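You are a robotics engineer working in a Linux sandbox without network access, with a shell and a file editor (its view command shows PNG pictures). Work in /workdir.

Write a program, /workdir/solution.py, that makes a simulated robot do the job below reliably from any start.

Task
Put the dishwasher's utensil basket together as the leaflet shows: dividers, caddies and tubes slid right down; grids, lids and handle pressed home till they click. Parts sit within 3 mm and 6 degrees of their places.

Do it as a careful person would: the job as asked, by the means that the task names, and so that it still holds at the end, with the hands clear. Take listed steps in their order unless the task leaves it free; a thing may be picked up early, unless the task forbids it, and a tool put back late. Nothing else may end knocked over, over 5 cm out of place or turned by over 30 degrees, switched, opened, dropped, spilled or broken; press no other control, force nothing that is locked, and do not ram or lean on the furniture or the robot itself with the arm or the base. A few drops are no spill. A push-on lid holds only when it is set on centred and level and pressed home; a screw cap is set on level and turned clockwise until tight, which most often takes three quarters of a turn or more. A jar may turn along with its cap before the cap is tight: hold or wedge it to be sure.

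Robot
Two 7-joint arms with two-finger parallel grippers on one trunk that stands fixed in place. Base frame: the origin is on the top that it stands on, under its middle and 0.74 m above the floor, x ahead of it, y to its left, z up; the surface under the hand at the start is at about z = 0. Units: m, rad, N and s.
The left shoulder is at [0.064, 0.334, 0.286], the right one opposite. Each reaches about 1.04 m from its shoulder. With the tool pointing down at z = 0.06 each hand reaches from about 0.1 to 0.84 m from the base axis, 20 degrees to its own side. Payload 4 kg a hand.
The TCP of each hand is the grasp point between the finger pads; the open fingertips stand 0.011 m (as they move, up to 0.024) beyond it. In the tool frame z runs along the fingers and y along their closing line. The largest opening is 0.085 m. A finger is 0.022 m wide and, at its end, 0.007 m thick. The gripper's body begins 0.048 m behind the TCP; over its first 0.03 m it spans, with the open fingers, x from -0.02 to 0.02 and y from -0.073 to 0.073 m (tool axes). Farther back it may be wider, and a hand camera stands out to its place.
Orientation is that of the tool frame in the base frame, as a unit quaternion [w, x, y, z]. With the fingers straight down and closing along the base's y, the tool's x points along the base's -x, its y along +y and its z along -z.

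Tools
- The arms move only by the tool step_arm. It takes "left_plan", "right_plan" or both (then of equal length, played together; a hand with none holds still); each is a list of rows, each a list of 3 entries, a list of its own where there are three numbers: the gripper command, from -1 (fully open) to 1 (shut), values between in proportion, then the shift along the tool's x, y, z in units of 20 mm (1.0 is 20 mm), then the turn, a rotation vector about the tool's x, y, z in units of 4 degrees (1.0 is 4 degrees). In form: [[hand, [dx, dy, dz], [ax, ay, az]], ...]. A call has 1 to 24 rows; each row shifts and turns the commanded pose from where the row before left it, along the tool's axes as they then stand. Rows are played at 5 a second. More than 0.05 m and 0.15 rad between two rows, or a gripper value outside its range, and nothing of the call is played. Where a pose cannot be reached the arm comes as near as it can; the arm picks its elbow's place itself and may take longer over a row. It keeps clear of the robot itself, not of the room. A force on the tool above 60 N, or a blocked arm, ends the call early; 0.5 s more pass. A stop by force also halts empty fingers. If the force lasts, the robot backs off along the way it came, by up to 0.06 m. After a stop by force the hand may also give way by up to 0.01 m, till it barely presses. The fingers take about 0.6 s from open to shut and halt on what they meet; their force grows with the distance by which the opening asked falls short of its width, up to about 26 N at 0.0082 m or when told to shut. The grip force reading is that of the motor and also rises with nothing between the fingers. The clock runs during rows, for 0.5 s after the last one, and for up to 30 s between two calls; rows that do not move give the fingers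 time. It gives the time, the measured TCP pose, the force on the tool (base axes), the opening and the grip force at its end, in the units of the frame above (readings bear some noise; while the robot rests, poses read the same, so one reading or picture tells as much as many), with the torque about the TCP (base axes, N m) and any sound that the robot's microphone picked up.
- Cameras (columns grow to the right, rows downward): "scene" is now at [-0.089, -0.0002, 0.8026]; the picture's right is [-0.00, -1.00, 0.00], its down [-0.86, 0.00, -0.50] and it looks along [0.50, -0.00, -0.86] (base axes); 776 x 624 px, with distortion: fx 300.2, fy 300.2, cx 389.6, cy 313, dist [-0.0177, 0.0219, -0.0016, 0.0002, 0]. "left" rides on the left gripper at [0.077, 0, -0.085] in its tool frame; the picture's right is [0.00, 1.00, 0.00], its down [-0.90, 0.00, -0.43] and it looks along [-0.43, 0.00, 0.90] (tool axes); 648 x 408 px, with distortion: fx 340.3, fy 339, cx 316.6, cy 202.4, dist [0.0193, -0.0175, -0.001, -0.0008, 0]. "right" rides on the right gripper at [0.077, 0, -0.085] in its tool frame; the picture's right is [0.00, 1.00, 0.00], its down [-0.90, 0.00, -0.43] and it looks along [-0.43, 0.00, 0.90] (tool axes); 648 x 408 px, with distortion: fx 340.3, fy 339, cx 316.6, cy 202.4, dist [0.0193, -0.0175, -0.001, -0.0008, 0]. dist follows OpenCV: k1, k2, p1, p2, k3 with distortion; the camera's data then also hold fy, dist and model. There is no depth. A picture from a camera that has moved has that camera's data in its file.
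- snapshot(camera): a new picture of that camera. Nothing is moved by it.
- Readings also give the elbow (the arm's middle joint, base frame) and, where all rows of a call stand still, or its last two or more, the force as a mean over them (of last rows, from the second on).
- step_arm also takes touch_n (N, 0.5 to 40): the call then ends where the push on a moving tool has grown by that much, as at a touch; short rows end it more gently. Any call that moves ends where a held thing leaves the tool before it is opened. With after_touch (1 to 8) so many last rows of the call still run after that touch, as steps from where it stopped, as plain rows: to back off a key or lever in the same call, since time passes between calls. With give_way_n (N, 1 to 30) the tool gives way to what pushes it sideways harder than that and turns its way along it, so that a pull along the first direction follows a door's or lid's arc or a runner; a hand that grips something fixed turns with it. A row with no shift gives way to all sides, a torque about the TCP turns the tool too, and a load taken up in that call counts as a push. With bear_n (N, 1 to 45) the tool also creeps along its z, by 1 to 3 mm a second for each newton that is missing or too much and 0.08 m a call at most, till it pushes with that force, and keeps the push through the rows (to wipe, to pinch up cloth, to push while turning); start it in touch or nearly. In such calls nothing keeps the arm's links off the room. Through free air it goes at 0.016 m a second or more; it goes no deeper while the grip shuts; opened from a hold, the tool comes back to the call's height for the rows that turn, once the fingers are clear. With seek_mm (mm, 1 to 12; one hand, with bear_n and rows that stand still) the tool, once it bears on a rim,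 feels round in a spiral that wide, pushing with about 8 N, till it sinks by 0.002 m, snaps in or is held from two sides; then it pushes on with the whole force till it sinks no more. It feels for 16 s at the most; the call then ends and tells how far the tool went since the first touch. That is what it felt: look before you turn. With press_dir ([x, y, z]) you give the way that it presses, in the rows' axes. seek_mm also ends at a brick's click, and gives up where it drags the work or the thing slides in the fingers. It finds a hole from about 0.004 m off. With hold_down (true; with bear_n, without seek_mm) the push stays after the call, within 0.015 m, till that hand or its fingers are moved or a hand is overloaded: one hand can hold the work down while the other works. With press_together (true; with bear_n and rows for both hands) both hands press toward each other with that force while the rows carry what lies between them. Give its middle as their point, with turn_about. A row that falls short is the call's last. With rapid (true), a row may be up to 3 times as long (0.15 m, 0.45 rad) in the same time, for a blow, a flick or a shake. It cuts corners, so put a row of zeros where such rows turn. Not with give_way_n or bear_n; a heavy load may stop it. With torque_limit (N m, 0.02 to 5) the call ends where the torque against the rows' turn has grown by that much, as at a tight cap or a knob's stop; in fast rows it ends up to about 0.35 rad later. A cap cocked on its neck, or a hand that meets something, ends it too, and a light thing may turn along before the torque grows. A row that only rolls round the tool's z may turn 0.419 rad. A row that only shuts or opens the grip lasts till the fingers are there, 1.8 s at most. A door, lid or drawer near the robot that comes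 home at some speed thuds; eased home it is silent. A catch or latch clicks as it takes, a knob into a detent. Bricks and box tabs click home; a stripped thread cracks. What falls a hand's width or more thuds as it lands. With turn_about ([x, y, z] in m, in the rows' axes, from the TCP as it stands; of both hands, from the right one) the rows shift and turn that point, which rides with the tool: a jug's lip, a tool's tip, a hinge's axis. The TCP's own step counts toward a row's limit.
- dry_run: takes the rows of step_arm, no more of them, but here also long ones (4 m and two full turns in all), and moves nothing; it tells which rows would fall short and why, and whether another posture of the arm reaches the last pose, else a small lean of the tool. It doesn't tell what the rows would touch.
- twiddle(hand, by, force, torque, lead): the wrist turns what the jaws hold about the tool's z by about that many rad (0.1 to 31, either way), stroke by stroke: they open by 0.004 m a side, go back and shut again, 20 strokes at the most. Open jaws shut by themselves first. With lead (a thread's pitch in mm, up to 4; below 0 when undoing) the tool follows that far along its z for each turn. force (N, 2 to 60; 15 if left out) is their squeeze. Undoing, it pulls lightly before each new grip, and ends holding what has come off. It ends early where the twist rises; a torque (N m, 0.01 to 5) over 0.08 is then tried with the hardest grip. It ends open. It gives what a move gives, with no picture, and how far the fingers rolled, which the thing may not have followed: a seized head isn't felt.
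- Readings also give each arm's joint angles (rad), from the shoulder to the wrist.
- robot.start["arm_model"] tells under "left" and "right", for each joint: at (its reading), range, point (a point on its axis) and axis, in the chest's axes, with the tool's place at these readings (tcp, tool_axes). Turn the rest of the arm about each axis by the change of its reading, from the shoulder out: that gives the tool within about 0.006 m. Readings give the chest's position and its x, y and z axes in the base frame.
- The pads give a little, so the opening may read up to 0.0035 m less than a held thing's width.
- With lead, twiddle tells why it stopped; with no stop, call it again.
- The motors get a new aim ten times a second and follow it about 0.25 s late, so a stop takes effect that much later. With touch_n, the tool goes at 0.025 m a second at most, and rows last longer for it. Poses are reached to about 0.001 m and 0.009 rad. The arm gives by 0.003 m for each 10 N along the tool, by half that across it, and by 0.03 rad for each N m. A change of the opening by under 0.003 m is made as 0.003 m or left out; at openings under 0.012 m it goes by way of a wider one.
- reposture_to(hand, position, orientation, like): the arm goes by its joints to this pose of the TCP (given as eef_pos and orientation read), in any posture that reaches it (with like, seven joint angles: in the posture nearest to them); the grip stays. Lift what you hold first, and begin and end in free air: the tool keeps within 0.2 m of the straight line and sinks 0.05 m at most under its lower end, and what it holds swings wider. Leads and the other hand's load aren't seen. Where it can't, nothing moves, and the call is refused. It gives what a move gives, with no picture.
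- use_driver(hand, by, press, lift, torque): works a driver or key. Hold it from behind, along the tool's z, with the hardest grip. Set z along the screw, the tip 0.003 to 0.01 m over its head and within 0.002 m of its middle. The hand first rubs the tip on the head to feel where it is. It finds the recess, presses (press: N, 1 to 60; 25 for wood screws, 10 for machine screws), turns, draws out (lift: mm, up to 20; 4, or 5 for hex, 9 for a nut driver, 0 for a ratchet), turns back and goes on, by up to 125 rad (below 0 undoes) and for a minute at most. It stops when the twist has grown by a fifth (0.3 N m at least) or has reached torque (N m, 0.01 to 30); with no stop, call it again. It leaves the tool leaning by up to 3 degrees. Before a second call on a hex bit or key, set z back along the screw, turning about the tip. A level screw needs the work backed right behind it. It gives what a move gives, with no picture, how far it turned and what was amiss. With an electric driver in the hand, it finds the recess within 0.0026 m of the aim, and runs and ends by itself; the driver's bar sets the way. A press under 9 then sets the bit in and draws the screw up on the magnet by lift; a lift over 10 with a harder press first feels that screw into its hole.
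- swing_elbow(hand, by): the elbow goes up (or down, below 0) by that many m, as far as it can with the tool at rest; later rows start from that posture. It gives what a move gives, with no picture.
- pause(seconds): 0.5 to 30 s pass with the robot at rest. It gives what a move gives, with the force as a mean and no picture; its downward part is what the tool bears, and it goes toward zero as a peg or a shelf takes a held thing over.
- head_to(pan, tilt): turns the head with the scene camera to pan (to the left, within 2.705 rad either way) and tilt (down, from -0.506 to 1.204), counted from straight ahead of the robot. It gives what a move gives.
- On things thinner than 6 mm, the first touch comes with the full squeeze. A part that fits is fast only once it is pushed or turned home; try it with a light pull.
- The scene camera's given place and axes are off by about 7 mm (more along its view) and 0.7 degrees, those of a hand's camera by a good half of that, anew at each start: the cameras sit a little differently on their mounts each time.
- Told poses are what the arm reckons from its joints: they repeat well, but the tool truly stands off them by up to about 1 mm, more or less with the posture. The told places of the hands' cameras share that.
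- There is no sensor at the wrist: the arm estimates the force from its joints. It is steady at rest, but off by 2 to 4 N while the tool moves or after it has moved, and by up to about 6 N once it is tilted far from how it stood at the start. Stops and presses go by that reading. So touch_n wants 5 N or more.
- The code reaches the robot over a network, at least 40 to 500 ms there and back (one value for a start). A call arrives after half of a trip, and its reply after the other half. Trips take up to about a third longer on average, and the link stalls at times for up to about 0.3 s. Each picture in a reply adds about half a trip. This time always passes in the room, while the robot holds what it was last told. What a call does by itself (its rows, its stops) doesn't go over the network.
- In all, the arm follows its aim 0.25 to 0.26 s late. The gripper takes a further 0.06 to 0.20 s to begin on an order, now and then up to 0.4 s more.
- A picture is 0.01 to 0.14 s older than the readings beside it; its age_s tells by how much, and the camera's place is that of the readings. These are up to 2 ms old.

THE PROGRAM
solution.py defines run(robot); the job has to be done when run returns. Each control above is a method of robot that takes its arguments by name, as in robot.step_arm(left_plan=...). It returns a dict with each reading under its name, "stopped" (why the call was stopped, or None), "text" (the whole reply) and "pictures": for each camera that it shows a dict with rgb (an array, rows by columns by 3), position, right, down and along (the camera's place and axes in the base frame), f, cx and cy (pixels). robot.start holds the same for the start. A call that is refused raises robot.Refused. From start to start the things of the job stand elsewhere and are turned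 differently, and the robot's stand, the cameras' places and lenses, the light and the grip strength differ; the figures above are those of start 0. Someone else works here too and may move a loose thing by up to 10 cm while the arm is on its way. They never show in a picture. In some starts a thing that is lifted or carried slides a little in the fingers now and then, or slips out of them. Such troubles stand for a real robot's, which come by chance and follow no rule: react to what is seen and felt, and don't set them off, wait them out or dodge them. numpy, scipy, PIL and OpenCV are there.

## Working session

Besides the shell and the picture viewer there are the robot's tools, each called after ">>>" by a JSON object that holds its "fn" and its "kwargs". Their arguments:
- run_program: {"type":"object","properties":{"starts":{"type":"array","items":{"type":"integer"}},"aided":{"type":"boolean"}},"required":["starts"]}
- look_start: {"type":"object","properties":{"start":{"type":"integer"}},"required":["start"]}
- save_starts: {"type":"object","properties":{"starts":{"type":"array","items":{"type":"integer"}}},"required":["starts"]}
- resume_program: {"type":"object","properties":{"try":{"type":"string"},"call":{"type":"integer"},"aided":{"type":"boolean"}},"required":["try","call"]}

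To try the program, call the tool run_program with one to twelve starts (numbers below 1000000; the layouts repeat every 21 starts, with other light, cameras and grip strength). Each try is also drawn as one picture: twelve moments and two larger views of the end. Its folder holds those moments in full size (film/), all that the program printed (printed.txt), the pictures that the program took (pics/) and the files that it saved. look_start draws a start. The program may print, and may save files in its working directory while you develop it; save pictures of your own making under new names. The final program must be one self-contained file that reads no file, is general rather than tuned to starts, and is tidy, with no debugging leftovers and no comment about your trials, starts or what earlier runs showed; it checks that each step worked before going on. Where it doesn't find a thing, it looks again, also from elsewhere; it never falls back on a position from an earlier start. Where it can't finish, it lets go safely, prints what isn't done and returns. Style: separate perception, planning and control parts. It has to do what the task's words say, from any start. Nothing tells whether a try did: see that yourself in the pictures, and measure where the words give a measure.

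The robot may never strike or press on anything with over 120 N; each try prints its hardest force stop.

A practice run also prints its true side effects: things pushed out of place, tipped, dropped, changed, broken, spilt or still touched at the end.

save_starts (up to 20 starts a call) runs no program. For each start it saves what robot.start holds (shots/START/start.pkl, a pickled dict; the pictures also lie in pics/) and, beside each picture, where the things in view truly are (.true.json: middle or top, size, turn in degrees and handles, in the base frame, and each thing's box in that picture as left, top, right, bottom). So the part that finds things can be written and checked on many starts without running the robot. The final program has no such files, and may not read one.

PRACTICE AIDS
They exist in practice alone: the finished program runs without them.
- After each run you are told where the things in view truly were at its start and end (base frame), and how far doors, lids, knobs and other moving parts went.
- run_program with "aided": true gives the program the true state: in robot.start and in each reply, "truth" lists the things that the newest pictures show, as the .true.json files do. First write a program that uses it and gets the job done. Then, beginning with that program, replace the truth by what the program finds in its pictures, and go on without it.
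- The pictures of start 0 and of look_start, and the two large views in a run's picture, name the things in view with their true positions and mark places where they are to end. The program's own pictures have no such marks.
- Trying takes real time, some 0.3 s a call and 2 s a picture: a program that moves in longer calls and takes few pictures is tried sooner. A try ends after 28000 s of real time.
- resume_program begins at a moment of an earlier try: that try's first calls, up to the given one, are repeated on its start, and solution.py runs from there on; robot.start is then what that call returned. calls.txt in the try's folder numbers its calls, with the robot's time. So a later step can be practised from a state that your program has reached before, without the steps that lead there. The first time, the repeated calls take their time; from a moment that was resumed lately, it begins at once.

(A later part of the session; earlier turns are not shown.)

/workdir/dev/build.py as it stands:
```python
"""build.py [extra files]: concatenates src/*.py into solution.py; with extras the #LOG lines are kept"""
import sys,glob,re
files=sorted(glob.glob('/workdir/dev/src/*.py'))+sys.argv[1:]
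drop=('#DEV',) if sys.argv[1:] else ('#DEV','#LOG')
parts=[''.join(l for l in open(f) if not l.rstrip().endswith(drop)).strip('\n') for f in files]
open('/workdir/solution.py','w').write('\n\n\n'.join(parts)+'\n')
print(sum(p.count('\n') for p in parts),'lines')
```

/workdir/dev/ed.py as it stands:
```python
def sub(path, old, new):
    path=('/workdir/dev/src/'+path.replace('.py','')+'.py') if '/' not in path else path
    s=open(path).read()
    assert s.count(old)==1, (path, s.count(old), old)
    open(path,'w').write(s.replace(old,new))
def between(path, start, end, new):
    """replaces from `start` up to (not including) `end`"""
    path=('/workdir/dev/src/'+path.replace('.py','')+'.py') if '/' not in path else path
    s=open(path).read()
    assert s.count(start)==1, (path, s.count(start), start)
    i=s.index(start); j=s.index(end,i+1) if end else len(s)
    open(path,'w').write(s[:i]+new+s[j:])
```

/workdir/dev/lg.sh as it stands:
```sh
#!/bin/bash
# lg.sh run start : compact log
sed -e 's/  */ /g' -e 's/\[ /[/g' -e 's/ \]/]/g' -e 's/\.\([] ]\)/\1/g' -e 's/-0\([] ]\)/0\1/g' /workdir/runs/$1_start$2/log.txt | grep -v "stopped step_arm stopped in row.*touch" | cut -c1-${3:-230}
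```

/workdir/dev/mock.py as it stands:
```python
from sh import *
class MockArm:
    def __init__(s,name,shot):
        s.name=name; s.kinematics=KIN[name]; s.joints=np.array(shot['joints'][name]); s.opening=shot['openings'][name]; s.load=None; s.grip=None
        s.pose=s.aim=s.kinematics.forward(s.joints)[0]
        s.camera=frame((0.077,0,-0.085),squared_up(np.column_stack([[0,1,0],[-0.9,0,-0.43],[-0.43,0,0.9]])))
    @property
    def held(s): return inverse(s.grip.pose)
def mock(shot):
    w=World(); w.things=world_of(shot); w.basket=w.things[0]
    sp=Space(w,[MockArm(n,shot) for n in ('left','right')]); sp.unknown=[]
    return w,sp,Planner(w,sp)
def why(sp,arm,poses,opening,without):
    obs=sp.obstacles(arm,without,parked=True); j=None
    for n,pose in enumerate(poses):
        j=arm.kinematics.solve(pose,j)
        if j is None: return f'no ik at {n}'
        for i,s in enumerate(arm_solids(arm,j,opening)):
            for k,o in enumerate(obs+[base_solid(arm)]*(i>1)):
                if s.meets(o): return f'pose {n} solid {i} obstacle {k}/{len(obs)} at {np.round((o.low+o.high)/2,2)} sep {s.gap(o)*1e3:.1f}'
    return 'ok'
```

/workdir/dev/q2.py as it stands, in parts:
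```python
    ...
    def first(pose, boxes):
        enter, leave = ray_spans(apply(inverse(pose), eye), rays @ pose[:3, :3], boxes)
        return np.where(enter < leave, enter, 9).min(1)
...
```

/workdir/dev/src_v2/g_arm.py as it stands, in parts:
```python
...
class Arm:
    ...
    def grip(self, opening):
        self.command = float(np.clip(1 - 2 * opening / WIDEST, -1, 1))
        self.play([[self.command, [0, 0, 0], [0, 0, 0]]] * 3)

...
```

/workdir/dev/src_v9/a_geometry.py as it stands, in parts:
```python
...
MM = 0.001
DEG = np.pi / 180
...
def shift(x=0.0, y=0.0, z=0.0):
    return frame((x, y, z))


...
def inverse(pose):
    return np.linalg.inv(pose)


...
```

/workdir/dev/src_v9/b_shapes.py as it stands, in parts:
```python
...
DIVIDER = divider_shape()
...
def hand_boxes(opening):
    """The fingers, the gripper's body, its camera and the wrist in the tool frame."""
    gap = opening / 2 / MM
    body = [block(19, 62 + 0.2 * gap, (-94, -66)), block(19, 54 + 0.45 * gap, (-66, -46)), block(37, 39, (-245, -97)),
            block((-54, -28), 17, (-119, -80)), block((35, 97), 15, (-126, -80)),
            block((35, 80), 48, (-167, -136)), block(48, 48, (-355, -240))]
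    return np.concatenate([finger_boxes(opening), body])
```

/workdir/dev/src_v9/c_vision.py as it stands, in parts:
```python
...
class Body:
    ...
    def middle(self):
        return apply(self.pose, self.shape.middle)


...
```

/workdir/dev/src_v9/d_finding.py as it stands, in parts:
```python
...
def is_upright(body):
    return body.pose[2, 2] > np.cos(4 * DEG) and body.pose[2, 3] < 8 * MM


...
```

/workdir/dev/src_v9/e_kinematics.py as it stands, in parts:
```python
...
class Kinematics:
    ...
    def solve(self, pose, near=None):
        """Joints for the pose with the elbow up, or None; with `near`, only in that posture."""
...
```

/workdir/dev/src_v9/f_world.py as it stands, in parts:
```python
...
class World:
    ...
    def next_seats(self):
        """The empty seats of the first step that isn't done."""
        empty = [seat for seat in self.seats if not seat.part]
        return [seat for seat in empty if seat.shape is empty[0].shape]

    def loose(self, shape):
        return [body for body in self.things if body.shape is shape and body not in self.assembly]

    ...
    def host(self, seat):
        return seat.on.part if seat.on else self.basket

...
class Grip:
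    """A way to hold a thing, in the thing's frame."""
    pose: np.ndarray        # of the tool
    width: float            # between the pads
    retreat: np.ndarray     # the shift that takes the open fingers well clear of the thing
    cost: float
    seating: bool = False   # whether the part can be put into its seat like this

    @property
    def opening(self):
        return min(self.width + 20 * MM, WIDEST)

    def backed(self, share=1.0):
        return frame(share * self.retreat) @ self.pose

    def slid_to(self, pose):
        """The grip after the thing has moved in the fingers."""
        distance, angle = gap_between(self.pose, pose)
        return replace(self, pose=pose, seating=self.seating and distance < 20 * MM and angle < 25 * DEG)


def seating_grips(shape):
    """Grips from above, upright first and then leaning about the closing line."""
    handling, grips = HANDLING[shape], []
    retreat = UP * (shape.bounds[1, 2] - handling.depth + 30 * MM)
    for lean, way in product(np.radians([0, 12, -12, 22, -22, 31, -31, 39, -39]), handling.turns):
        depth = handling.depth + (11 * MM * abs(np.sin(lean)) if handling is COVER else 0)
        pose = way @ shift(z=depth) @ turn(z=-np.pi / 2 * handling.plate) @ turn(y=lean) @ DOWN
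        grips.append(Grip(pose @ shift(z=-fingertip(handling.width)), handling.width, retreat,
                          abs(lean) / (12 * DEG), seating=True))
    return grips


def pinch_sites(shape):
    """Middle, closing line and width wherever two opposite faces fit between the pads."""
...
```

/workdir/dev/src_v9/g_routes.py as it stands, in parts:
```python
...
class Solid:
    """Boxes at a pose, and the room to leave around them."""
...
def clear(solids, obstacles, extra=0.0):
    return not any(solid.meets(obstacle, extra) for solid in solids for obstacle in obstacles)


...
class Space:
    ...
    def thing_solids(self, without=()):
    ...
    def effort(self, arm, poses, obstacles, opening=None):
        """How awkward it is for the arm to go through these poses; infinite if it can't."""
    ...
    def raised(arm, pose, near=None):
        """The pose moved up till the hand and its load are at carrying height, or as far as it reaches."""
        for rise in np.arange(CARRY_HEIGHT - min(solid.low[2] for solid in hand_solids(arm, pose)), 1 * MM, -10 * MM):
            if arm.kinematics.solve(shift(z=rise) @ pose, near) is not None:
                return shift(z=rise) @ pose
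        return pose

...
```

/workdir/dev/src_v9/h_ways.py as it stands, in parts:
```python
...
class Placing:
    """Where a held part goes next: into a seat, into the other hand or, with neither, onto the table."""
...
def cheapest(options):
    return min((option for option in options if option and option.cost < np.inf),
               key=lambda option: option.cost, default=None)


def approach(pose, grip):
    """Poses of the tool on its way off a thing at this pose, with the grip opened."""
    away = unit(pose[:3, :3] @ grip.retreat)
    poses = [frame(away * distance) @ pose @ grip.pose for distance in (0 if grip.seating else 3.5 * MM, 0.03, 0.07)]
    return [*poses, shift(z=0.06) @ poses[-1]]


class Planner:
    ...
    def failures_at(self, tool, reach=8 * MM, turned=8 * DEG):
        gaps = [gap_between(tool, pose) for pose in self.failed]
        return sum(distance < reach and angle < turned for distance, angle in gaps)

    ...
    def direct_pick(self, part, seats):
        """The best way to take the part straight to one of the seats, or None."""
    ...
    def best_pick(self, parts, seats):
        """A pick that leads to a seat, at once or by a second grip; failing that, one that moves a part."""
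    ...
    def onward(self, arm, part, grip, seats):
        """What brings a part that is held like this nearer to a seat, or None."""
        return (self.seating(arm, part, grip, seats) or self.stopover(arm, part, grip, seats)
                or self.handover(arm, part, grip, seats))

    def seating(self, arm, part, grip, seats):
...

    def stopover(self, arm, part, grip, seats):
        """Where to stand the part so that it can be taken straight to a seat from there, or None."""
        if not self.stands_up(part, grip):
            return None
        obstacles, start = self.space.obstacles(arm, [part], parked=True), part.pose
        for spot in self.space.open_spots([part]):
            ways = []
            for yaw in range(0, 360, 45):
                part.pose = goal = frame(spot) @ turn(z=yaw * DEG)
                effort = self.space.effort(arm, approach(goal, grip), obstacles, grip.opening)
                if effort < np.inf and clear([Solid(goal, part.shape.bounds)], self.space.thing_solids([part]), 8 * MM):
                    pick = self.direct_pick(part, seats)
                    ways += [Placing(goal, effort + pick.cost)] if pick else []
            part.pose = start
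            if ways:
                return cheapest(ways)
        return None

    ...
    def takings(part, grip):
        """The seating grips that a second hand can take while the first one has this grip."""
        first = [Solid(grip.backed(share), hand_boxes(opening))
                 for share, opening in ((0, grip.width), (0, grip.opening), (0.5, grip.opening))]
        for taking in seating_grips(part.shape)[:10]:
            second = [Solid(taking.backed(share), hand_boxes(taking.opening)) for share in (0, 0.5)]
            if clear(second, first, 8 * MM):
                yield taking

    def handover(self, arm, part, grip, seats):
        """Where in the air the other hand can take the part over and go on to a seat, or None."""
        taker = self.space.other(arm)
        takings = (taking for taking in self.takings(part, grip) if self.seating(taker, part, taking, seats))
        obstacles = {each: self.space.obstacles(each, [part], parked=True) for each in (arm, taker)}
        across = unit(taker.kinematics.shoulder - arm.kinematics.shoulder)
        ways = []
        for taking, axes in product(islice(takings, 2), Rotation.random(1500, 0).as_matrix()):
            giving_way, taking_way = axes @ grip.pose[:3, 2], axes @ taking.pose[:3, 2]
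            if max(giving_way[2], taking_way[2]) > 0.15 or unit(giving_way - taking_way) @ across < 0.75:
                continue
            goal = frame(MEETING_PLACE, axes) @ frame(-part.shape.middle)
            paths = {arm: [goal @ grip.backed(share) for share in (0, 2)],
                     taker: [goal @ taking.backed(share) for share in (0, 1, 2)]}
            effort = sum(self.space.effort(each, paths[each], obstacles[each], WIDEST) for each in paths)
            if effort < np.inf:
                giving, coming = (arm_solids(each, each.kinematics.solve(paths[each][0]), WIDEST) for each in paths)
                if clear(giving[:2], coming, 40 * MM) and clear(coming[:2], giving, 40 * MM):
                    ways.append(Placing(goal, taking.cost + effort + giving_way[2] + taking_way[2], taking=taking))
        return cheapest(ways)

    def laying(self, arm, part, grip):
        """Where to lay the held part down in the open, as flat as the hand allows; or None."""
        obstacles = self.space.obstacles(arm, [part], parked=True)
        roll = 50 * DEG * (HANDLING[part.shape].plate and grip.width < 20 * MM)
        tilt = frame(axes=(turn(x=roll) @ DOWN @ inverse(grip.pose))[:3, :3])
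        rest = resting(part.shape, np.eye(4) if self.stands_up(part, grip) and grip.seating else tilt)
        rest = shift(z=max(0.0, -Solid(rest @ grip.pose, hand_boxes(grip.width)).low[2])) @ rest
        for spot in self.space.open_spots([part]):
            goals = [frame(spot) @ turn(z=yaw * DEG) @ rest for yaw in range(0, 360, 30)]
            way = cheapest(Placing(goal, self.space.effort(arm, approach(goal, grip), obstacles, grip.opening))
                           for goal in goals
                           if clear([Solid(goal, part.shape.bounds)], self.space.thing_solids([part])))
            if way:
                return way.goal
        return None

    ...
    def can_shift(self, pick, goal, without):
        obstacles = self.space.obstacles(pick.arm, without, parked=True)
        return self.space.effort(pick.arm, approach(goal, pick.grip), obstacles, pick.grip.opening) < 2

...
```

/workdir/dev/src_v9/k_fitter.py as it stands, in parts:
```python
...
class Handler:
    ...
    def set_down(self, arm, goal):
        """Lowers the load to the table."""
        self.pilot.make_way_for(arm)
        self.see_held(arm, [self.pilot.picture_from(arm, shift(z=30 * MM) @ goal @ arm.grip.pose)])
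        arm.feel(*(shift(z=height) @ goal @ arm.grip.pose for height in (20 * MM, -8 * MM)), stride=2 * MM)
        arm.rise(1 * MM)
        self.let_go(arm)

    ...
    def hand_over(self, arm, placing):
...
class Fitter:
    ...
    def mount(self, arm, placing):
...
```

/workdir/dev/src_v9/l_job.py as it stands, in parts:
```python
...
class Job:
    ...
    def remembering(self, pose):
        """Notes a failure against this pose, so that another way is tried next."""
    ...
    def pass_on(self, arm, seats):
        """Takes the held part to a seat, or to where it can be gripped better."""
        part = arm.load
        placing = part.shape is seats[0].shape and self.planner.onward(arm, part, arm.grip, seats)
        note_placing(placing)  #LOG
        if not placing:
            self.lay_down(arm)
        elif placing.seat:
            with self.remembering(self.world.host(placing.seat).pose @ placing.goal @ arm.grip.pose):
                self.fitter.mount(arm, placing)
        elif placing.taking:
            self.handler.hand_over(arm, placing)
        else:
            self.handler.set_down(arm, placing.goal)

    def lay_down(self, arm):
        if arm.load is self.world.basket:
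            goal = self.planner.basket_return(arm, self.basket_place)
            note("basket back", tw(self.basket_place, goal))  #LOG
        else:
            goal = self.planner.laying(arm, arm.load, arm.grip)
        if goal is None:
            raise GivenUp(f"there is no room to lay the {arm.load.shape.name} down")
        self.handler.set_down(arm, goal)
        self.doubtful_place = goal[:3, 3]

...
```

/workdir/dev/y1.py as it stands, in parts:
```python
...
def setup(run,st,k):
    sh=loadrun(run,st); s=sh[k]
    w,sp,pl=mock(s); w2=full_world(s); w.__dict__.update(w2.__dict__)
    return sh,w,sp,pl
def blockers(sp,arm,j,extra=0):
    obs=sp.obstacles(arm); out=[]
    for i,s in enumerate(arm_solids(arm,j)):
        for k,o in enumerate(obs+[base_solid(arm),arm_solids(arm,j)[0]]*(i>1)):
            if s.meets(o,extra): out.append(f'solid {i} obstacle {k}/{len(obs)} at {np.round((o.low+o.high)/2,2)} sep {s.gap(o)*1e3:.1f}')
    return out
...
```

```bash
cd /workdir/dev; cat > y6.py <<'E'
from y1 import *
sh,w,sp,pl=setup(37,5,41)
s=sh[41]
part=[b for b in w.loose(DIVIDER)]
L,R=sp.arms
part=max(part,key=lambda b:b.middle[2])
pose=inverse(s['held']); part.pose=L.pose@s['held']
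g=Grip(pose,3*MM,-pose[:3,2]*0.05,0)
L.load,L.grip=part,g
print(np.round(g.pose,3))
for t in pl.takings(part,g):
    goal=part.pose@t.backed(2); R.opening=t.opening
    j=R.kinematics.solve(goal); print(np.round(t.pose[:3,2],2), j is not None and blockers(sp,R,j,-2*MM))
    goal=sp.raised(R,goal); j=R.kinematics.solve(goal); print(np.round(t.pose[:3,2],2), j is not None and blockers(sp,R,j,-2*MM))
p=pl.handover(L,part,g,w.next_seats()); print(p)
E
python3 y6.py; ./lg.sh 037 5 220 | uniq | tail -22; cat exp/log.py
```

```text
[[ 0.    1.    0.    0.  ]
 [ 0.94  0.   -0.34  0.04]
 [-0.34 -0.   -0.94  0.06]
 [ 0.    0.    0.    1.  ]]
[ 0.    0.37 -0.93] ['solid 2 obstacle 5/24 at [0.42 0.12 0.43] sep 13.7']
[ 0.    0.37 -0.93] ['solid 2 obstacle 5/24 at [0.42 0.12 0.43] sep 13.7']
Placing(goal=array([[ 0.94,  0.3 ,  0.17,  0.35],
       [-0.32,  0.95,  0.08, -0.  ],
       [-0.13, -0.13,  0.98,  0.22],
       [ 0.  ,  0.  ,  0.  ,  1.  ]]), cost=np.float64(-0.006736026251821681), seat=None, taking=Grip(pose=array([[-0.  , -1.  ,  0.  , -0.  ],
       [-0.93,  0.  ,  0.37, -0.01],
       [-0.37,  0.  , -0.93,  0.09],
       [ 0.  ,  0.  ,  0.  ,  1.  ]]), width=0.003, retreat=array([0.  , 0.  , 0.06]), cost=np.float64(1.833333333333333), seating=True))
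 565.8 c247 p74 TROUBLE the right arm finds no way to its goal
 565.8 c247 p74 -> HANDOVER [0.352 -0.004 0.223] -19 -0.0
 568.1 c249 p75 route right None
 568.1 c249 p75 TROUBLE the right arm finds no way to its goal
 568.1 c249 p75 -> HANDOVER [0.352 -0.004 0.223] -19 -0.0
 570.5 c251 p76 route right None
 570.5 c251 p76 TROUBLE the right arm finds no way to its goal
 570.5 c251 p76 -> HANDOVER [0.352 -0.004 0.223] -19 -0.0
 572.7 c253 p77 route right None
 572.7 c253 p77 TROUBLE the right arm finds no way to its goal
 572.7 c253 p77 -> HANDOVER [0.352 -0.004 0.223] -19 -0.0
 575.0 c255 p78 route right None
 575.0 c255 p78 TROUBLE the right arm finds no way to its goal
 575.0 c255 p78 -> HANDOVER [0.352 -0.004 0.223] -19 -0.0
 577.3 c257 p79 route right None
 577.3 c257 p79 TROUBLE the right arm finds no way to its goal
 577.3 c257 p79 -> HANDOVER [0.352 -0.004 0.223] -19 -0.0
 579.7 c259 p80 route right None
 579.7 c259 p80 TROUBLE the right arm finds no way to its goal
 579.7 c259 p80 GIVEN UP a divider could not be put in
 610.6 c268 p81 route left 2
 618.2 c270 p81 cpu 104
import pickle, time, traceback
SH = []; TRUTH = {}; STATE = dict(t=0.0, calls=0)
LOGF = None
NAMES = {'divider': 'basket divider', 'handle': 'basket handle', 'caddy lid': 'caddy lid', 'tube': 'chopstick tube', 'fork grid': 'fork grid', 'spoon grid': 'spoon grid', 'caddy': 'side caddy', 'basket': 'utensil basket'}
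def tw(a, b):
    t = twist_between(a, b); return np.round(np.r_[t[:3] / MM, t[3:] / DEG], 1)
def note(*a):
    global LOGF
    if LOGF is None: LOGF = open('log.txt', 'w')
    print(f"{STATE['t']:6.1f} c{STATE['calls']} p{len(SH) - 1}", *a, file=LOGF, flush=True)
def note_reply(arm, control, arguments, reply):
    STATE['t'] = reply.get('time_s', STATE['t']); STATE['calls'] += 1
    if reply.get('heard') and reply['heard'] != 'snap': note('   heard', reply['heard'])
    s = reply['stopped']
    if s and 'changed by as much as was asked' not in s: note('   stopped', control, s[:160], arm.read('ft_force'))
    elif not s and hasattr(arm, 'aim'):
        d, a = gap_between(arm.aim, arm.pose)
        if (d > 3 * MM or a > 1.5 * DEG) and abs(arm.read('ft_force')[2]) < 6: note('   short', arm.name, control, tw(arm.aim, arm.pose), np.round(arm.joints, 2), reply['text'][:0])
def note_picture(arm, reply, view):
    STATE['calls'] += 1
    d = dict(reply['pictures'][arm.name]); d['rgb'] = cv2.imencode('.png', d['rgb'])[1]
    d.update(cam=arm.name, truth=reply.get('truth'), tool=view.tool, opening=arm.opening, mount=arm.mount, held=arm.held if arm.load else None, seats=[(s.part is not None) for s in STATE['job'].world.seats] if 'job' in STATE else [], load=arm.load and arm.load.shape.name,
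             joints={k: arm.readings[k + '_joint angles'] for k in ('left', 'right')}, openings={k: arm.readings[k + '_opening'] for k in ('left', 'right')},
             world=[(b.shape.name, b.pose) for b in STATE['job'].world.things] if 'job' in STATE else [], t=STATE['t'])
    SH.append(d)
    if reply.get('truth'): STATE['truth'] = reply['truth']
def off_truth(body):
    c = [t for t in STATE.get('truth', []) if t['name'] == NAMES.get(body.shape.name)]
    if not c: return ''
    t = min(c, key=lambda t: np.linalg.norm(t['centre'] - body.middle))
    y = wrap(heading(body.pose) - t['yaw'] * DEG) / DEG
    if body.shape.name not in ('basket', 'caddy', 'tube'): y = (y + 90) % 180 - 90
    return f"truth{np.round(np.r_[(body.middle - t['centre']) / MM, y], 1).tolist()} tilt {t['tilt']}"
def note_world(world):
    note('world', ' '.join(f"{b.shape.name}({b.middle[0]/MM:.0f},{b.middle[1]/MM:.0f},{b.middle[2]/MM:.0f}|{heading(b.pose)/DEG:.0f})" for b in world.things))
def note_pick(pick):
    note('==', pick.part.shape.name, pick.arm.name, 'from', np.round(pick.part.middle, 3), 'seat' if pick.grip.seating else f'PINCH{pick.grip.width / MM:.0f}', 'lean', round(np.degrees(np.arccos(min(1, -(pick.part.pose @ pick.grip.pose)[2, 2])))), 'cost', round(pick.cost, 1))
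def note_placing(p):
    note('  ->', 'LAY' if not p else 'seat' if p.seat else 'HANDOVER' if p.taking else 'STOPOVER', p and np.round(p.goal[:3, 3], 3), p and round(heading(p.goal) / DEG), p and round(p.cost, 1))
def note_route(arm, route):
    if not route or len(route) > 1: note('  route', arm.name, route and len(route))
def run(robot):
    np.set_printoptions(suppress=True, linewidth=200)
    t0 = time.process_time()
    try:
        STATE['job'] = Job(robot); experiment(STATE['job'])
    except Exception:
        note(traceback.format_exc()); print(traceback.format_exc()[-400:])
    finally:
        note('cpu', round(time.process_time() - t0))
        pickle.dump(dict(shots=SH, model=robot.start['arm_model']), open('shots.pkl', 'wb'))
def experiment(job): job.run()
```

```bash
cd /workdir/dev; cat ed.py; cat > /tmp/e.py <<'E'
import sys; sys.path.insert(0,'/workdir/dev')
from ed import *
sub('f_world','''    seating: bool = False   # whether the part can be put into its seat like this
''','''    seating: bool = False   # whether the part can be put into its seat like this
    changes: int = 0        # how often it has been tried to change this grip for another
''')
sub('f_world','''                          abs(lean) / (12 * DEG), seating=True))
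    return grips
''','''                          abs(lean) / (12 * DEG), seating=True))
    if shape is DIVIDER:        # held less deep, it leaves the hand's body above the handle that stands next to it
        grips += [replace(grip, pose=shift(z=8 * MM) @ grip.pose, cost=grip.cost + 0.8) for grip in grips[:6]]
    return grips
''')
sub('h_ways','''        return (self.seating(arm, part, grip, seats) or self.stopover(arm, part, grip, seats)
                or self.handover(arm, part, grip, seats))
''','''        seating = self.seating(arm, part, grip, seats)
        if seating or grip.changes > 2:
            return seating
        return self.stopover(arm, part, grip, seats) or self.handover(arm, part, grip, seats)
''')
sub('h_ways','''            second = [Solid(taking.backed(share), hand_boxes(taking.opening)) for share in (0, 0.5)]
            if clear(second, first, 8 * MM):
''','''            *near, far = (Solid(taking.backed(share), hand_boxes(taking.opening)) for share in (0, 0.5, 1, 2))
            if clear(near, first, 8 * MM) and clear([far], first[:1], 26 * MM):
''')
sub('h_ways','''                effort = self.space.effort(arm, approach(goal, grip), obstacles, grip.opening)
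                if effort < np.inf and clear([Solid(goal, part.shape.bounds)], self.space.thing_solids([part]), 8 * MM):
                    pick = self.direct_pick(part, seats)
                    ways += [Placing(goal, effort + pick.cost)] if pick else []
''','''                effort = self.effort_to_leave(arm, grip, goal, obstacles)
                if effort < np.inf and clear([Solid(goal, part.shape.bounds)], self.space.thing_solids([part]), 8 * MM):
                    pick = self.direct_pick(part, seats)
                    ways += [Placing(goal, effort + pick.cost)] if pick else []
''')
sub('h_ways','''    def stopover(self, arm''','''    def effort_to_leave(self, arm, grip, goal, obstacles):
        """How awkward it is to leave a held thing at this pose."""
        if self.failures_at(goal @ grip.pose, 20 * MM):
            return np.inf
        return self.space.effort(arm, approach(goal, grip), obstacles, grip.opening)

    def stopover(self, arm''')
sub('h_ways','''            way = cheapest(Placing(goal, self.space.effort(arm, approach(goal, grip), obstacles, grip.opening))
                           for goal in goals
''','''            way = cheapest(Placing(goal, self.effort_to_leave(arm, grip, goal, obstacles)) for goal in goals
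''')
sub('h_ways','''            if effort < np.inf:
                giving, coming''','''            if effort < np.inf and not self.failures_at(paths[arm][0], 60 * MM, 25 * DEG):
                giving, coming''')
between('l_job','''        if not placing:
            self.lay_down(arm)''','''    def lay_down''','''        if not placing:
            return self.lay_down(arm)
        if placing.seat:
            with self.remembering(self.world.host(placing.seat).pose @ placing.goal @ arm.grip.pose):
                return self.fitter.mount(arm, placing)
        arm.grip = replace(arm.grip, changes=arm.grip.changes + 1)
        with self.remembering(placing.goal @ arm.grip.pose):
            return self.handler.hand_over(arm, placing) if placing.taking else self.handler.set_down(arm, placing.goal)

''')
sub('l_job','''        self.handler.set_down(arm, goal)
        self.doubtful_place = goal[:3, 3]''','''        with self.remembering(goal @ arm.grip.pose):
            self.handler.set_down(arm, goal)
        self.doubtful_place = goal[:3, 3]''')
E
python3 /tmp/e.py; sed -n '/def pass_on/,/def free_up/p' src/l_job.py
```

```text
def sub(path, old, new):
    path=('/workdir/dev/src/'+path.replace('.py','')+'.py') if '/' not in path else path
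    s=open(path).read()
    assert s.count(old)==1, (path, s.count(old), old)
    open(path,'w').write(s.replace(old,new))
def between(path, start, end, new):
    """replaces from `start` up to (not including) `end`"""
    path=('/workdir/dev/src/'+path.replace('.py','')+'.py') if '/' not in path else path
    s=open(path).read()
    assert s.count(start)==1, (path, s.count(start), start)
    i=s.index(start); j=s.index(end,i+1) if end else len(s)
    open(path,'w').write(s[:i]+new+s[j:])
    def pass_on(self, arm, seats):
        """Takes the held part to a seat, or to where it can be gripped better."""
        part = arm.load
        placing = part.shape is seats[0].shape and self.planner.onward(arm, part, arm.grip, seats)
        note_placing(placing)  #LOG
        if not placing:
            return self.lay_down(arm)
        if placing.seat:
            with self.remembering(self.world.host(placing.seat).pose @ placing.goal @ arm.grip.pose):
                return self.fitter.mount(arm, placing)
        arm.grip = replace(arm.grip, changes=arm.grip.changes + 1)
        with self.remembering(placing.goal @ arm.grip.pose):
            return self.handler.hand_over(arm, placing) if placing.taking else self.handler.set_down(arm, placing.goal)

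    def lay_down(self, arm):
        if arm.load is self.world.basket:
            goal = self.planner.basket_return(arm, self.basket_place)
            note("basket back", tw(self.basket_place, goal))  #LOG
        else:
            goal = self.planner.laying(arm, arm.load, arm.grip)
        if goal is None:
            raise GivenUp(f"there is no room to lay the {arm.load.shape.name} down")
        with self.remembering(goal @ arm.grip.pose):
            self.handler.set_down(arm, goal)
        self.doubtful_place = goal[:3, 3]

    def free_up(self, part):
```

```bash
cd /workdir/dev; cat > /tmp/e.py <<'E'
import sys; sys.path.insert(0,'/workdir/dev')
from ed import *
sub('h_ways','''        return self.space.effort(pick.arm, approach(goal, pick.grip), obstacles, pick.grip.opening) < 2''','''        return self.effort_to_leave(pick.arm, pick.grip, goal, obstacles) < 2''')
E
python3 /tmp/e.py; python3 y6.py; cat > y7.py <<'E'
from y1 import *
sh,w,sp,pl=setup(37,5,38)
w.things=[b for b in w.things if not (b.shape is DIVIDER and b.middle[1]<0.1)]
p=pl.best_pick(w.loose(DIVIDER),w.next_seats()); print(p.arm.name,p.grip,p.cost)
sh,w,sp,pl=setup(37,5,26)
t=time.time();p=pl.best_pick([b for b in w.loose(DIVIDER) if not is_upright(b)] or w.loose(DIVIDER),w.next_seats()); print(p.arm.name,p.grip,p.cost,time.time()-t)
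E
python3 y7.py; cat exp/resume.py exp/inject.py exp/two.py
```

```text
[[ 0.    1.    0.    0.  ]
 [ 0.94  0.   -0.34  0.04]
 [-0.34 -0.   -0.94  0.06]
 [ 0.    0.    0.    1.  ]]
None
left Grip(pose=array([[-0. ,  1. ,  0. , -0. ],
       [ 1. ,  0. , -0. ,  0. ],
       [-0. ,  0. , -1. ,  0.1],
       [ 0. ,  0. ,  0. ,  1. ]]), width=0.003, retreat=array([0.  , 0.  , 0.06]), cost=np.float64(0.8), seating=True, changes=0) 0.8
left Grip(pose=array([[-0.  ,  1.  ,  0.  , -0.  ],
       [ 1.  ,  0.  , -0.  ,  0.  ],
       [-0.  ,  0.  , -1.  ,  0.09],
       [ 0.  ,  0.  ,  0.  ,  1.  ]]), width=0.003, retreat=array([0.  , 0.  , 0.06]), cost=np.float64(0.0), seating=True, changes=0) 0.0 0.10677146911621094
def restore(robot, run, st, k):
    d = pickle.load(open(f'/workdir/runs/{run:03d}_start{st}/shots.pkl', 'rb')); s = d['shots'][k]
    start = dict(robot.start); start['arm_model'] = d['model']
    start.update(robot.pause(seconds=0.5)); robot.start = start
    job = STATE['job'] = Job(robot); w = job.world
    by = {x.name: x for x in (BASKET, DIVIDER, HANDLE, CADDY, TUBE, SPOON_GRID, FORK_GRID, LID, TRAY, LEAFLET)}
    w.things = [Body(by[n], p.copy()) for n, p in s['world']]; w.basket = w.things[0]
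    for seat, f in zip(w.seats, s['seats']):
        if f and HANDLING[seat.shape].railed:
            seat.part = min([b for b in w.things if b.shape.name == seat.shape.name], key=lambda b: np.linalg.norm(b.pose[:3, 3] - (w.basket.pose @ seat.pose)[:3, 3]))
        elif f:
            p = Body(seat.shape, w.host(seat).pose @ seat.pose); w.things.append(p); w.fill(seat, p)
    for arm in job.arms:
        arm.mount = [x['mount'] for x in d['shots'] if x['cam'] == arm.name][-1]
        arm.command = float(np.clip(1 - 2 * arm.opening / WIDEST, -1, 1))
    job.space.unknown = []; job.scout.first_look = lambda: None
    job.scout.azimuth = s.get('azimuth', 0)
    return job
def run(robot):
    np.set_printoptions(suppress=True, linewidth=200)
    try:
        RES = eval(open('/workdir/dev/resume.txt').read())
        job = restore(robot, *RES[:3])
        if len(RES) > 3: job.doubtful_place = np.array(RES[3])
        if 'INJ' in globals(): INJ['done'].add(sum(s.part is not None for s in job.world.seats))
        experiment(job)
    except Exception:
        note(traceback.format_exc()); print(traceback.format_exc()[-400:])
    finally:
        pickle.dump(dict(shots=SH, model=robot.start['arm_model']), open('shots.pkl', 'wb'))
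CFG = eval(open('/workdir/dev/cfg.txt').read())
_call = Arm.call
INJ = dict(load=None, left=-1, done=set())
def _inject(self, control, **arguments):
    if self.load is not None and self.load.shape.name != 'basket':
        if 'rng' not in INJ: INJ['rng'] = np.random.default_rng(int(STATE['job'].world.basket.middle[0] * 1e3) + CFG['seed'])
        if INJ['load'] is not self.load:
            INJ['from'] = self.load.middle; INJ['load'] = self.load; w = STATE['job'].world; key = sum(s.part is not None for s in w.seats) + 13 - len(w.seats)
            INJ['left'] = INJ['rng'].integers(*CFG.get('when', (1, 11))) if key not in INJ['done'] and INJ['rng'].uniform() < CFG['prob'].get(self.load.shape.name, CFG['prob']['default']) else -1
            INJ['done'].add(key)
        INJ['left'] -= 1
        if INJ['left'] == 0:
            row = lambda c: {f'{self.name}_plan': [[c, [0, 0, 0], [0, 0, 0]]] * 3}
            if CFG.get('to'):
                job, r = STATE['job'], INJ['rng']; b = job.world.basket; kind = CFG['to'][r.integers(len(CFG['to']))]
                place = {'in': lambda: apply(b.pose, (r.uniform(-0.07, 0.07), r.uniform(-0.02, 0.02), 0)), 'rim': lambda: apply(b.pose, (r.uniform(-0.12, 0.12), r.uniform(-0.06, 0.06), 0)),
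                         'way': lambda: b.middle + r.uniform(0.2, 1) * (INJ['from'] - b.middle) + r.normal(0, 0.02, 3), 'mast': lambda: np.array([r.uniform(0.1, 0.16), r.uniform(-0.15, 0.2), 0])}[kind]()
                to = frame((*place[:2], 0.14 + self.load.middle[2] - Solid(self.load.pose, self.load.shape.bounds).low[2])) @ turn(z=r.uniform(-0.6, 0.6)) @ frame(-self.load.middle) @ self.aim
                with suppress(Trouble): job.pilot.make_way_for(self); job.pilot.travel(self, to)
                note('INJECT at', kind)
                if self.load is None: return _call(self, 'pause', seconds=0.5)
            elif self.load.shape.name in CFG.get('aim', ()):
                b, r = STATE['job'].world.basket, INJ['rng']; off = b.middle - self.load.middle
                if np.hypot(*off[:2]) < 0.2:
                    to = frame(self.load.middle + off * (1, 1, 0) * r.uniform(0.4, 1) + UP * 0.025) @ turn(z=r.uniform(-0.7, 0.7)) @ frame(-self.load.middle) @ self.aim
                    self.move(shift(z=0.025) @ self.aim, to)
            self.robot.step_arm(**row(float(np.clip(1 - 2 * (self.grip.width + 8 * MM) / WIDEST, -1, 1)))); self.robot.step_arm(**row(self.command))
            STATE['calls'] += 2
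            note('INJECT', self.load.shape.name, np.round(self.load.middle, 3))
            control, arguments = 'pause', dict(seconds=0.5); self.aim = self.pose
    return _call(self, control, **arguments)
Arm.call = _inject
def experiment(job):
    w = job.world
    job.scout.first_look()
    with suppress(Trouble): job.make_room()
    for name in CFG.get('skip', ()):
        w.seats = [s for s in w.seats if s.shape.name != name]
    while w.next_seats() and w.next_seats()[0].shape.name != CFG.get('until'):
        try:
            job.fill_one_seat()
        except (Trouble, GivenUp) as reason:
            note('GIVEN UP', reason)
            shape = w.next_seats()[0].shape
            w.seats = [s for s in w.seats if s.part or not (s.shape is shape or s.on and not s.on.part)]
            if any(a.load for a in job.arms): break
    job.finish()
def experiment(job):
    while job.world.next_seats()[0].shape is DIVIDER:
        job.fill_one_seat()
    job.finish()
```

```bash
cd /workdir/dev; cat cfg.txt; python3 build.py exp/log.py exp/inject.py
```

```text
dict(seed=21, prob=dict(default=0, divider=0.75), until='spoon grid', when=(3,11), to=('in','in','rim'))
3062 lines
```

>>> {"fn": "run_program", "kwargs": {"starts": [5,3,4,6,9,13], "aided": true}}

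```text
start 5: the program ran to its end; ended at 2176 s after 732 calls; force stops 0; side effects: none; picture: runs/038_start5/film.png
truly, at the start (base frame, m): utensil basket middle [0.436, 0.136, 0.05], turned -82.0 degrees; basket divider middle [0.398, 0.47, 0.052], turned -93.0 degrees; side caddy middle [0.256, 0.45, 0.039], turned 50.0 degrees; chopstick tube middle [0.456, -0.19, 0.044], turned -180.0 degrees; basket divider middle [0.394, 0.395, 0.052], turned -93.0 degrees; side caddy middle [0.247, 0.364, 0.039], turned -85.0 degrees; chopstick tube middle [0.456, -0.27, 0.044], turned -180.0 degrees; caddy lid middle [0.36, -0.23, 0.017], turned -90.0 degrees; fork grid middle [0.143, -0.153, 0.013], turned 164.0 degrees; spoon grid middle [0.245, -0.23, 0.017], turned -90.0 degrees; caddy lid middle [0.36, -0.308, 0.017], turned -90.0 degrees; fork grid middle [0.245, -0.308, 0.017], turned -90.0 degrees; spoon grid middle [0.37, -0.152, 0.017], turned -90.0 degrees; basket handle middle [0.389, 0.319, 0.082], turned -93.0 degrees; grid tray middle [0.34, -0.23, 0.006], turned -90.0 degrees; utensil basket leaflet middle [0.612, 0.052, 0.133], turned -90.0 degrees
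truly, at the end (base frame, m): utensil basket middle [0.436, 0.104, 0.05], turned -86.0 degrees; basket divider middle [0.443, 0.052, 0.052], turned 94.0 degrees; side caddy middle [0.256, 0.45, 0.039], turned 50.0 degrees; chopstick tube middle [0.456, -0.19, 0.044], turned -180.0 degrees; basket divider middle [0.436, 0.156, 0.052], turned -86.0 degrees; side caddy middle [0.247, 0.364, 0.039], turned -85.0 degrees; chopstick tube middle [0.456, -0.27, 0.044], turned -180.0 degrees; caddy lid middle [0.36, -0.23, 0.017], turned -90.0 degrees; fork grid middle [0.143, -0.153, 0.013], turned 164.0 degrees; spoon grid middle [0.245, -0.23, 0.017], turned -90.0 degrees; caddy lid middle [0.36, -0.308, 0.017], turned -90.0 degrees; fork grid middle [0.245, -0.308, 0.017], turned -90.0 degrees; spoon grid middle [0.37, -0.152, 0.017], turned -90.0 degrees; basket handle middle [0.389, 0.319, 0.082], turned -93.0 degrees; checked napkin middle [0.13, -0.569, 0.017], its own corners [[0.077, -0.566, 0.025], [0.139, -0.657, 0.003], [0.106, -0.611, 0.032], [0.07, -0.458, 0.003]], 19% lying open; divider tray middle [0.334, 0.399, 0.012], turned -93.0 degrees
Not done: spoon grid, spoon grid, fork grid, fork grid, caddy, caddy, caddy lid, caddy lid, tube, tube, handle

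start 3: the program ran to its end; ended at 801 s after 301 calls; force stops 0; side effects: none; picture: runs/038_start3/film.png
truly, at the start (base frame, m): utensil basket middle [0.427, 0.164, 0.05], turned -79.0 degrees; basket divider middle [0.388, 0.52, 0.052], turned -89.0 degrees; chopstick tube middle [0.456, -0.14, 0.044], turned -180.0 degrees; basket divider middle [0.389, 0.445, 0.052], turned -89.0 degrees; side caddy middle [0.224, 0.37, 0.039], turned 143.0 degrees; chopstick tube middle [0.456, -0.22, 0.044], turned -180.0 degrees; caddy lid middle [0.36, -0.18, 0.017], turned -90.0 degrees; fork grid middle [0.245, -0.102, 0.017], turned -90.0 degrees; spoon grid middle [0.245, -0.18, 0.017], turned -90.0 degrees; caddy lid middle [0.36, -0.258, 0.017], turned -90.0 degrees; fork grid middle [0.245, -0.258, 0.017], turned -90.0 degrees; spoon grid middle [0.37, -0.102, 0.017], turned -90.0 degrees; basket handle middle [0.391, 0.369, 0.082], turned -89.0 degrees; utensil basket leaflet middle [0.637, 0.152, 0.133], turned -92.0 degrees; grid tray middle [0.34, -0.18, 0.006], turned -90.0 degrees
truly, at the end (base frame, m): utensil basket middle [0.433, 0.153, 0.05], turned -71.0 degrees; basket divider middle [0.419, 0.203, 0.052], turned -71.0 degrees; side caddy middle [0.29, 0.625, 0.035], turned -34.0 degrees; chopstick tube middle [0.456, -0.14, 0.044], turned 180.0 degrees; basket divider middle [0.454, 0.105, 0.052], turned -71.0 degrees; side caddy middle [0.224, 0.37, 0.039], turned 143.0 degrees; chopstick tube middle [0.456, -0.22, 0.044], turned 180.0 degrees; caddy lid middle [0.36, -0.18, 0.017], turned -90.0 degrees; fork grid middle [0.245, -0.102, 0.017], turned -90.0 degrees; spoon grid middle [0.245, -0.18, 0.017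], turned -90.0 degrees; caddy lid middle [0.36, -0.258, 0.017], turned -90.0 degrees; fork grid middle [0.245, -0.258, 0.017], turned -90.0 degrees; spoon grid middle [0.37, -0.104, 0.017], turned -89.0 degrees; basket handle middle [0.391, 0.369, 0.082], turned -89.0 degrees; checked napkin middle [0.13, -0.519, 0.017], its own corners [[0.077, -0.516, 0.025], [0.139, -0.607, 0.003], [0.106, -0.561, 0.032], [0.07, -0.408, 0.003]], 19% lying open; divider tray middle [0.329, 0.444, 0.012], turned -89.0 degrees
Not done: spoon grid, spoon grid, fork grid, fork grid, caddy, caddy, caddy lid, caddy lid, tube, tube, handle

start 4: the program ran to its end; ended at 987 s after 417 calls; force stops 0; side effects: none; picture: runs/038_start4/film.png
truly, at the start (base frame, m): utensil basket middle [0.428, 0.142, 0.05], turned -89.0 degrees; basket divider middle [0.402, 0.513, 0.052], turned -86.0 degrees; side caddy middle [0.29, 0.507, 0.039], turned 127.0 degrees; chopstick tube middle [0.456, -0.14, 0.044], turned -180.0 degrees; basket divider middle [0.407, 0.438, 0.052], turned -86.0 degrees; side caddy middle [0.325, 0.359, 0.039], turned -80.0 degrees; chopstick tube middle [0.456, -0.22, 0.044], turned -180.0 degrees; caddy lid middle [0.36, -0.18, 0.017], turned -90.0 degrees; fork grid middle [0.177, -0.102, 0.017], turned -74.0 degrees; spoon grid middle [0.245, -0.18, 0.017], turned -90.0 degrees; caddy lid middle [0.36, -0.258, 0.017], turned -90.0 degrees; fork grid middle [0.245, -0.258, 0.017], turned -90.0 degrees; spoon grid middle [0.37, -0.102, 0.017], turned -90.0 degrees; basket handle middle [0.413, 0.362, 0.082], turned -86.0 degrees; utensil basket leaflet middle [0.64, 0.239, 0.133], turned -90.0 degrees; grid tray middle [0.34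, -0.18, 0.006], turned -90.0 degrees
truly, at the end (base frame, m): utensil basket middle [0.318, 0.138, 0.05], turned -88.0 degrees; basket divider middle [0.32, 0.19, 0.052], turned -88.0 degrees; side caddy middle [0.29, 0.507, 0.039], turned 127.0 degrees; chopstick tube middle [0.456, -0.14, 0.044], turned 180.0 degrees; basket divider middle [0.323, 0.086, 0.052], turned 92.0 degrees; side caddy middle [0.325, 0.359, 0.039], turned -80.0 degrees; chopstick tube middle [0.456, -0.22, 0.044], turned 180.0 degrees; caddy lid middle [0.36, -0.18, 0.017], turned -90.0 degrees; fork grid middle [0.177, -0.102, 0.017], turned -75.0 degrees; spoon grid middle [0.245, -0.18, 0.017], turned -90.0 degrees; caddy lid middle [0.36, -0.258, 0.017], turned -90.0 degrees; fork grid middle [0.245, -0.258, 0.017], turned -90.0 degrees; spoon grid middle [0.37, -0.102, 0.017], turned -90.0 degrees; basket handle middle [0.413, 0.362, 0.082], turned -86.0 degrees; checked napkin middle [0.13, -0.519, 0.017], its own corners [[0.077, -0.516, 0.025], [0.139, -0.607, 0.003], [0.106, -0.561, 0.032], [0.07, -0.408, 0.003]], 19% lying open; divider tray middle [0.348, 0.434, 0.012], turned -86.0 degrees
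Not done: spoon grid, spoon grid, fork grid, fork grid, caddy, caddy, caddy lid, caddy lid, tube, tube, handle

start 6: the program ran to its end; ended at 904 s after 407 calls; force stops 0; side effects: none; picture: runs/038_start6/film.png
truly, at the start (base frame, m): utensil basket middle [0.457, 0.126, 0.05], turned -88.0 degrees; basket divider middle [0.417, 0.51, 0.052], turned -95.0 degrees; side caddy middle [0.268, 0.503, 0.039], turned -5.0 degrees; chopstick tube middle [0.456, -0.14, 0.044], turned -180.0 degrees; basket divider middle [0.411, 0.436, 0.052], turned -95.0 degrees; side caddy middle [0.225, 0.387, 0.039], turned 71.0 degrees; chopstick tube middle [0.456, -0.22, 0.044], turned -180.0 degrees; caddy lid middle [0.36, -0.18, 0.017], turned -90.0 degrees; fork grid middle [0.245, -0.102, 0.017], turned -90.0 degrees; spoon grid middle [0.245, -0.18, 0.017], turned -90.0 degrees; caddy lid middle [0.36, -0.258, 0.017], turned -90.0 degrees; fork grid middle [0.245, -0.258, 0.017], turned -90.0 degrees; spoon grid middle [0.37, -0.102, 0.017], turned -90.0 degrees; basket handle middle [0.405, 0.36, 0.082], turned -95.0 degrees; grid tray middle [0.34, -0.18, 0.006], turned -90.0 degrees; utensil basket leaflet middle [0.64, 0.135, 0.133], turned -90.0 degrees
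truly, at the end (base frame, m): utensil basket middle [0.454, 0.126, 0.05], turned -85.0 degrees; basket divider middle [0.453, 0.178, 0.052], turned -85.0 degrees; side caddy middle [0.268, 0.503, 0.039], turned -5.0 degrees; chopstick tube middle [0.456, -0.14, 0.044], turned -180.0 degrees; basket divider middle [0.462, 0.074, 0.052], turned 95.0 degrees; side caddy middle [0.225, 0.387, 0.039], turned 71.0 degrees; chopstick tube middle [0.456, -0.22, 0.044], turned -180.0 degrees; caddy lid middle [0.36, -0.18, 0.017], turned -90.0 degrees; fork grid middle [0.245, -0.102, 0.017], turned -90.0 degrees; spoon grid middle [0.245, -0.18, 0.017], turned -90.0 degrees; caddy lid middle [0.36, -0.258, 0.017], turned -90.0 degrees; fork grid middle [0.245, -0.258, 0.017], turned -90.0 degrees; spoon grid middle [0.37, -0.102, 0.017], turned -90.0 degrees; basket handle middle [0.405, 0.36, 0.082], turned -95.0 degrees; checked napkin middle [0.13, -0.519, 0.017], its own corners [[0.077, -0.516, 0.025], [0.139, -0.607, 0.003], [0.106, -0.561, 0.032], [0.07, -0.408, 0.003]], 19% lying open; divider tray middle [0.352, 0.441, 0.012], turned -95.0 degrees
Not done: spoon grid, spoon grid, fork grid, fork grid, caddy, caddy, caddy lid, caddy lid, tube, tube, handle

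start 9: the program ran to its end; ended at 541 s after 254 calls; force stops 0; side effects: none; picture: runs/038_start9/film.png
truly, at the start (base frame, m): utensil basket middle [0.438, 0.193, 0.05], turned 87.0 degrees; basket divider middle [0.4, 0.525, 0.052], turned -90.0 degrees; side caddy middle [0.291, 0.517, 0.039], turned -23.0 degrees; chopstick tube middle [0.456, -0.14, 0.044], turned -180.0 degrees; basket divider middle [0.4, 0.45, 0.052], turned -90.0 degrees; side caddy middle [0.301, 0.417, 0.039], turned 130.0 degrees; chopstick tube middle [0.456, -0.22, 0.044], turned -180.0 degrees; caddy lid middle [0.36, -0.18, 0.017], turned -90.0 degrees; fork grid middle [0.245, -0.102, 0.017], turned -90.0 degrees; spoon grid middle [0.245, -0.18, 0.017], turned -90.0 degrees; caddy lid middle [0.36, -0.258, 0.017], turned -90.0 degrees; fork grid middle [0.245, -0.258, 0.017], turned -90.0 degrees; spoon grid middle [0.37, -0.102, 0.017], turned -90.0 degrees; basket handle middle [0.4, 0.374, 0.082], turned -90.0 degrees; utensil basket leaflet middle [0.625, 0.153, 0.133], turned -87.0 degrees; grid tray middle [0.34, -0.18, 0.006], turned -90.0 degrees
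truly, at the end (base frame, m): utensil basket middle [0.39, 0.122, 0.05], turned 86.0 degrees; basket divider middle [0.383, 0.07, 0.052], turned -94.0 degrees; side caddy middle [0.291, 0.518, 0.039], turned -23.0 degrees; chopstick tube middle [0.456, -0.14, 0.044], turned -180.0 degrees; basket divider middle [0.391, 0.173, 0.052], turned -94.0 degrees; side caddy middle [0.301, 0.418, 0.039], turned 130.0 degrees; chopstick tube middle [0.456, -0.22, 0.044], turned -180.0 degrees; caddy lid middle [0.36, -0.18, 0.017], turned -90.0 degrees; fork grid middle [0.245, -0.102, 0.017], turned -90.0 degrees; spoon grid middle [0.245, -0.18, 0.017], turned -90.0 degrees; caddy lid middle [0.36, -0.258, 0.017], turned -90.0 degrees; fork grid middle [0.245, -0.258, 0.017], turned -90.0 degrees; spoon grid middle [0.37, -0.102, 0.017], turned -90.0 degrees; basket handle middle [0.4, 0.376, 0.082], turned -90.0 degrees; checked napkin middle [0.13, -0.519, 0.017], its own corners [[0.077, -0.516, 0.025], [0.139, -0.607, 0.003], [0.106, -0.561, 0.032], [0.07, -0.408, 0.003]], 19% lying open; divider tray middle [0.34, 0.451, 0.012], turned -90.0 degrees
Not done: spoon grid, spoon grid, fork grid, fork grid, caddy, caddy, caddy lid, caddy lid, tube, tube, handle

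start 13: the program ran to its end; ended at 830 s after 366 calls; force stops 0; side effects: none; picture: runs/038_start13/film.png
truly, at the start (base frame, m): utensil basket middle [0.431, 0.157, 0.05], turned -85.0 degrees; basket divider middle [0.413, 0.509, 0.052], turned -90.0 degrees; side caddy middle [0.182, 0.612, 0.035], turned 161.0 degrees; chopstick tube middle [0.457, -0.177, 0.044], turned 178.0 degrees; basket divider middle [0.414, 0.434, 0.052], turned -90.0 degrees; side caddy middle [0.229, 0.351, 0.039], turned 24.0 degrees; chopstick tube middle [0.454, -0.257, 0.044], turned 178.0 degrees; caddy lid middle [0.36, -0.214, 0.017], turned -92.0 degrees; fork grid middle [0.247, -0.132, 0.017], turned -92.0 degrees; spoon grid middle [0.178, -0.215, 0.017], turned 82.0 degrees; caddy lid middle [0.357, -0.292, 0.017], turned -92.0 degrees; fork grid middle [0.242, -0.288, 0.017], turned -92.0 degrees; spoon grid middle [0.372, -0.136, 0.017], turned -92.0 degrees; basket handle middle [0.414, 0.358, 0.082], turned -90.0 degrees; grid tray middle [0.34, -0.213, 0.006], turned -92.0 degrees; utensil basket leaflet middle [0.638, 0.158, 0.133], turned -88.0 degrees
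truly, at the end (base frame, m): utensil basket middle [0.431, 0.14, 0.05], turned -85.0 degrees; basket divider middle [0.439, 0.088, 0.052], turned -85.0 degrees; side caddy middle [0.182, 0.612, 0.035], turned 161.0 degrees; chopstick tube middle [0.457, -0.177, 0.044], turned 178.0 degrees; basket divider middle [0.43, 0.192, 0.052], turned 95.0 degrees; side caddy middle [0.229, 0.351, 0.039], turned 24.0 degrees; chopstick tube middle [0.454, -0.257, 0.044], turned 178.0 degrees; caddy lid middle [0.36, -0.214, 0.017], turned -92.0 degrees; fork grid middle [0.247, -0.132, 0.017], turned -92.0 degrees; spoon grid middle [0.178, -0.215, 0.017], turned 82.0 degrees; caddy lid middle [0.357, -0.292, 0.017], turned -92.0 degrees; fork grid middle [0.242, -0.288, 0.017], turned -92.0 degrees; spoon grid middle [0.372, -0.136, 0.017], turned -92.0 degrees; basket handle middle [0.414, 0.358, 0.082], turned -90.0 degrees; checked napkin middle [0.13, -0.519, 0.017], its own corners [[0.077, -0.516, 0.025], [0.139, -0.607, 0.003], [0.106, -0.561, 0.032], [0.07, -0.408, 0.003]], 19% lying open; divider tray middle [0.354, 0.434, 0.012], turned -90.0 degrees
Not done: spoon grid, spoon grid, fork grid, fork grid, caddy, caddy, caddy lid, caddy lid, tube, tube, handle
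```

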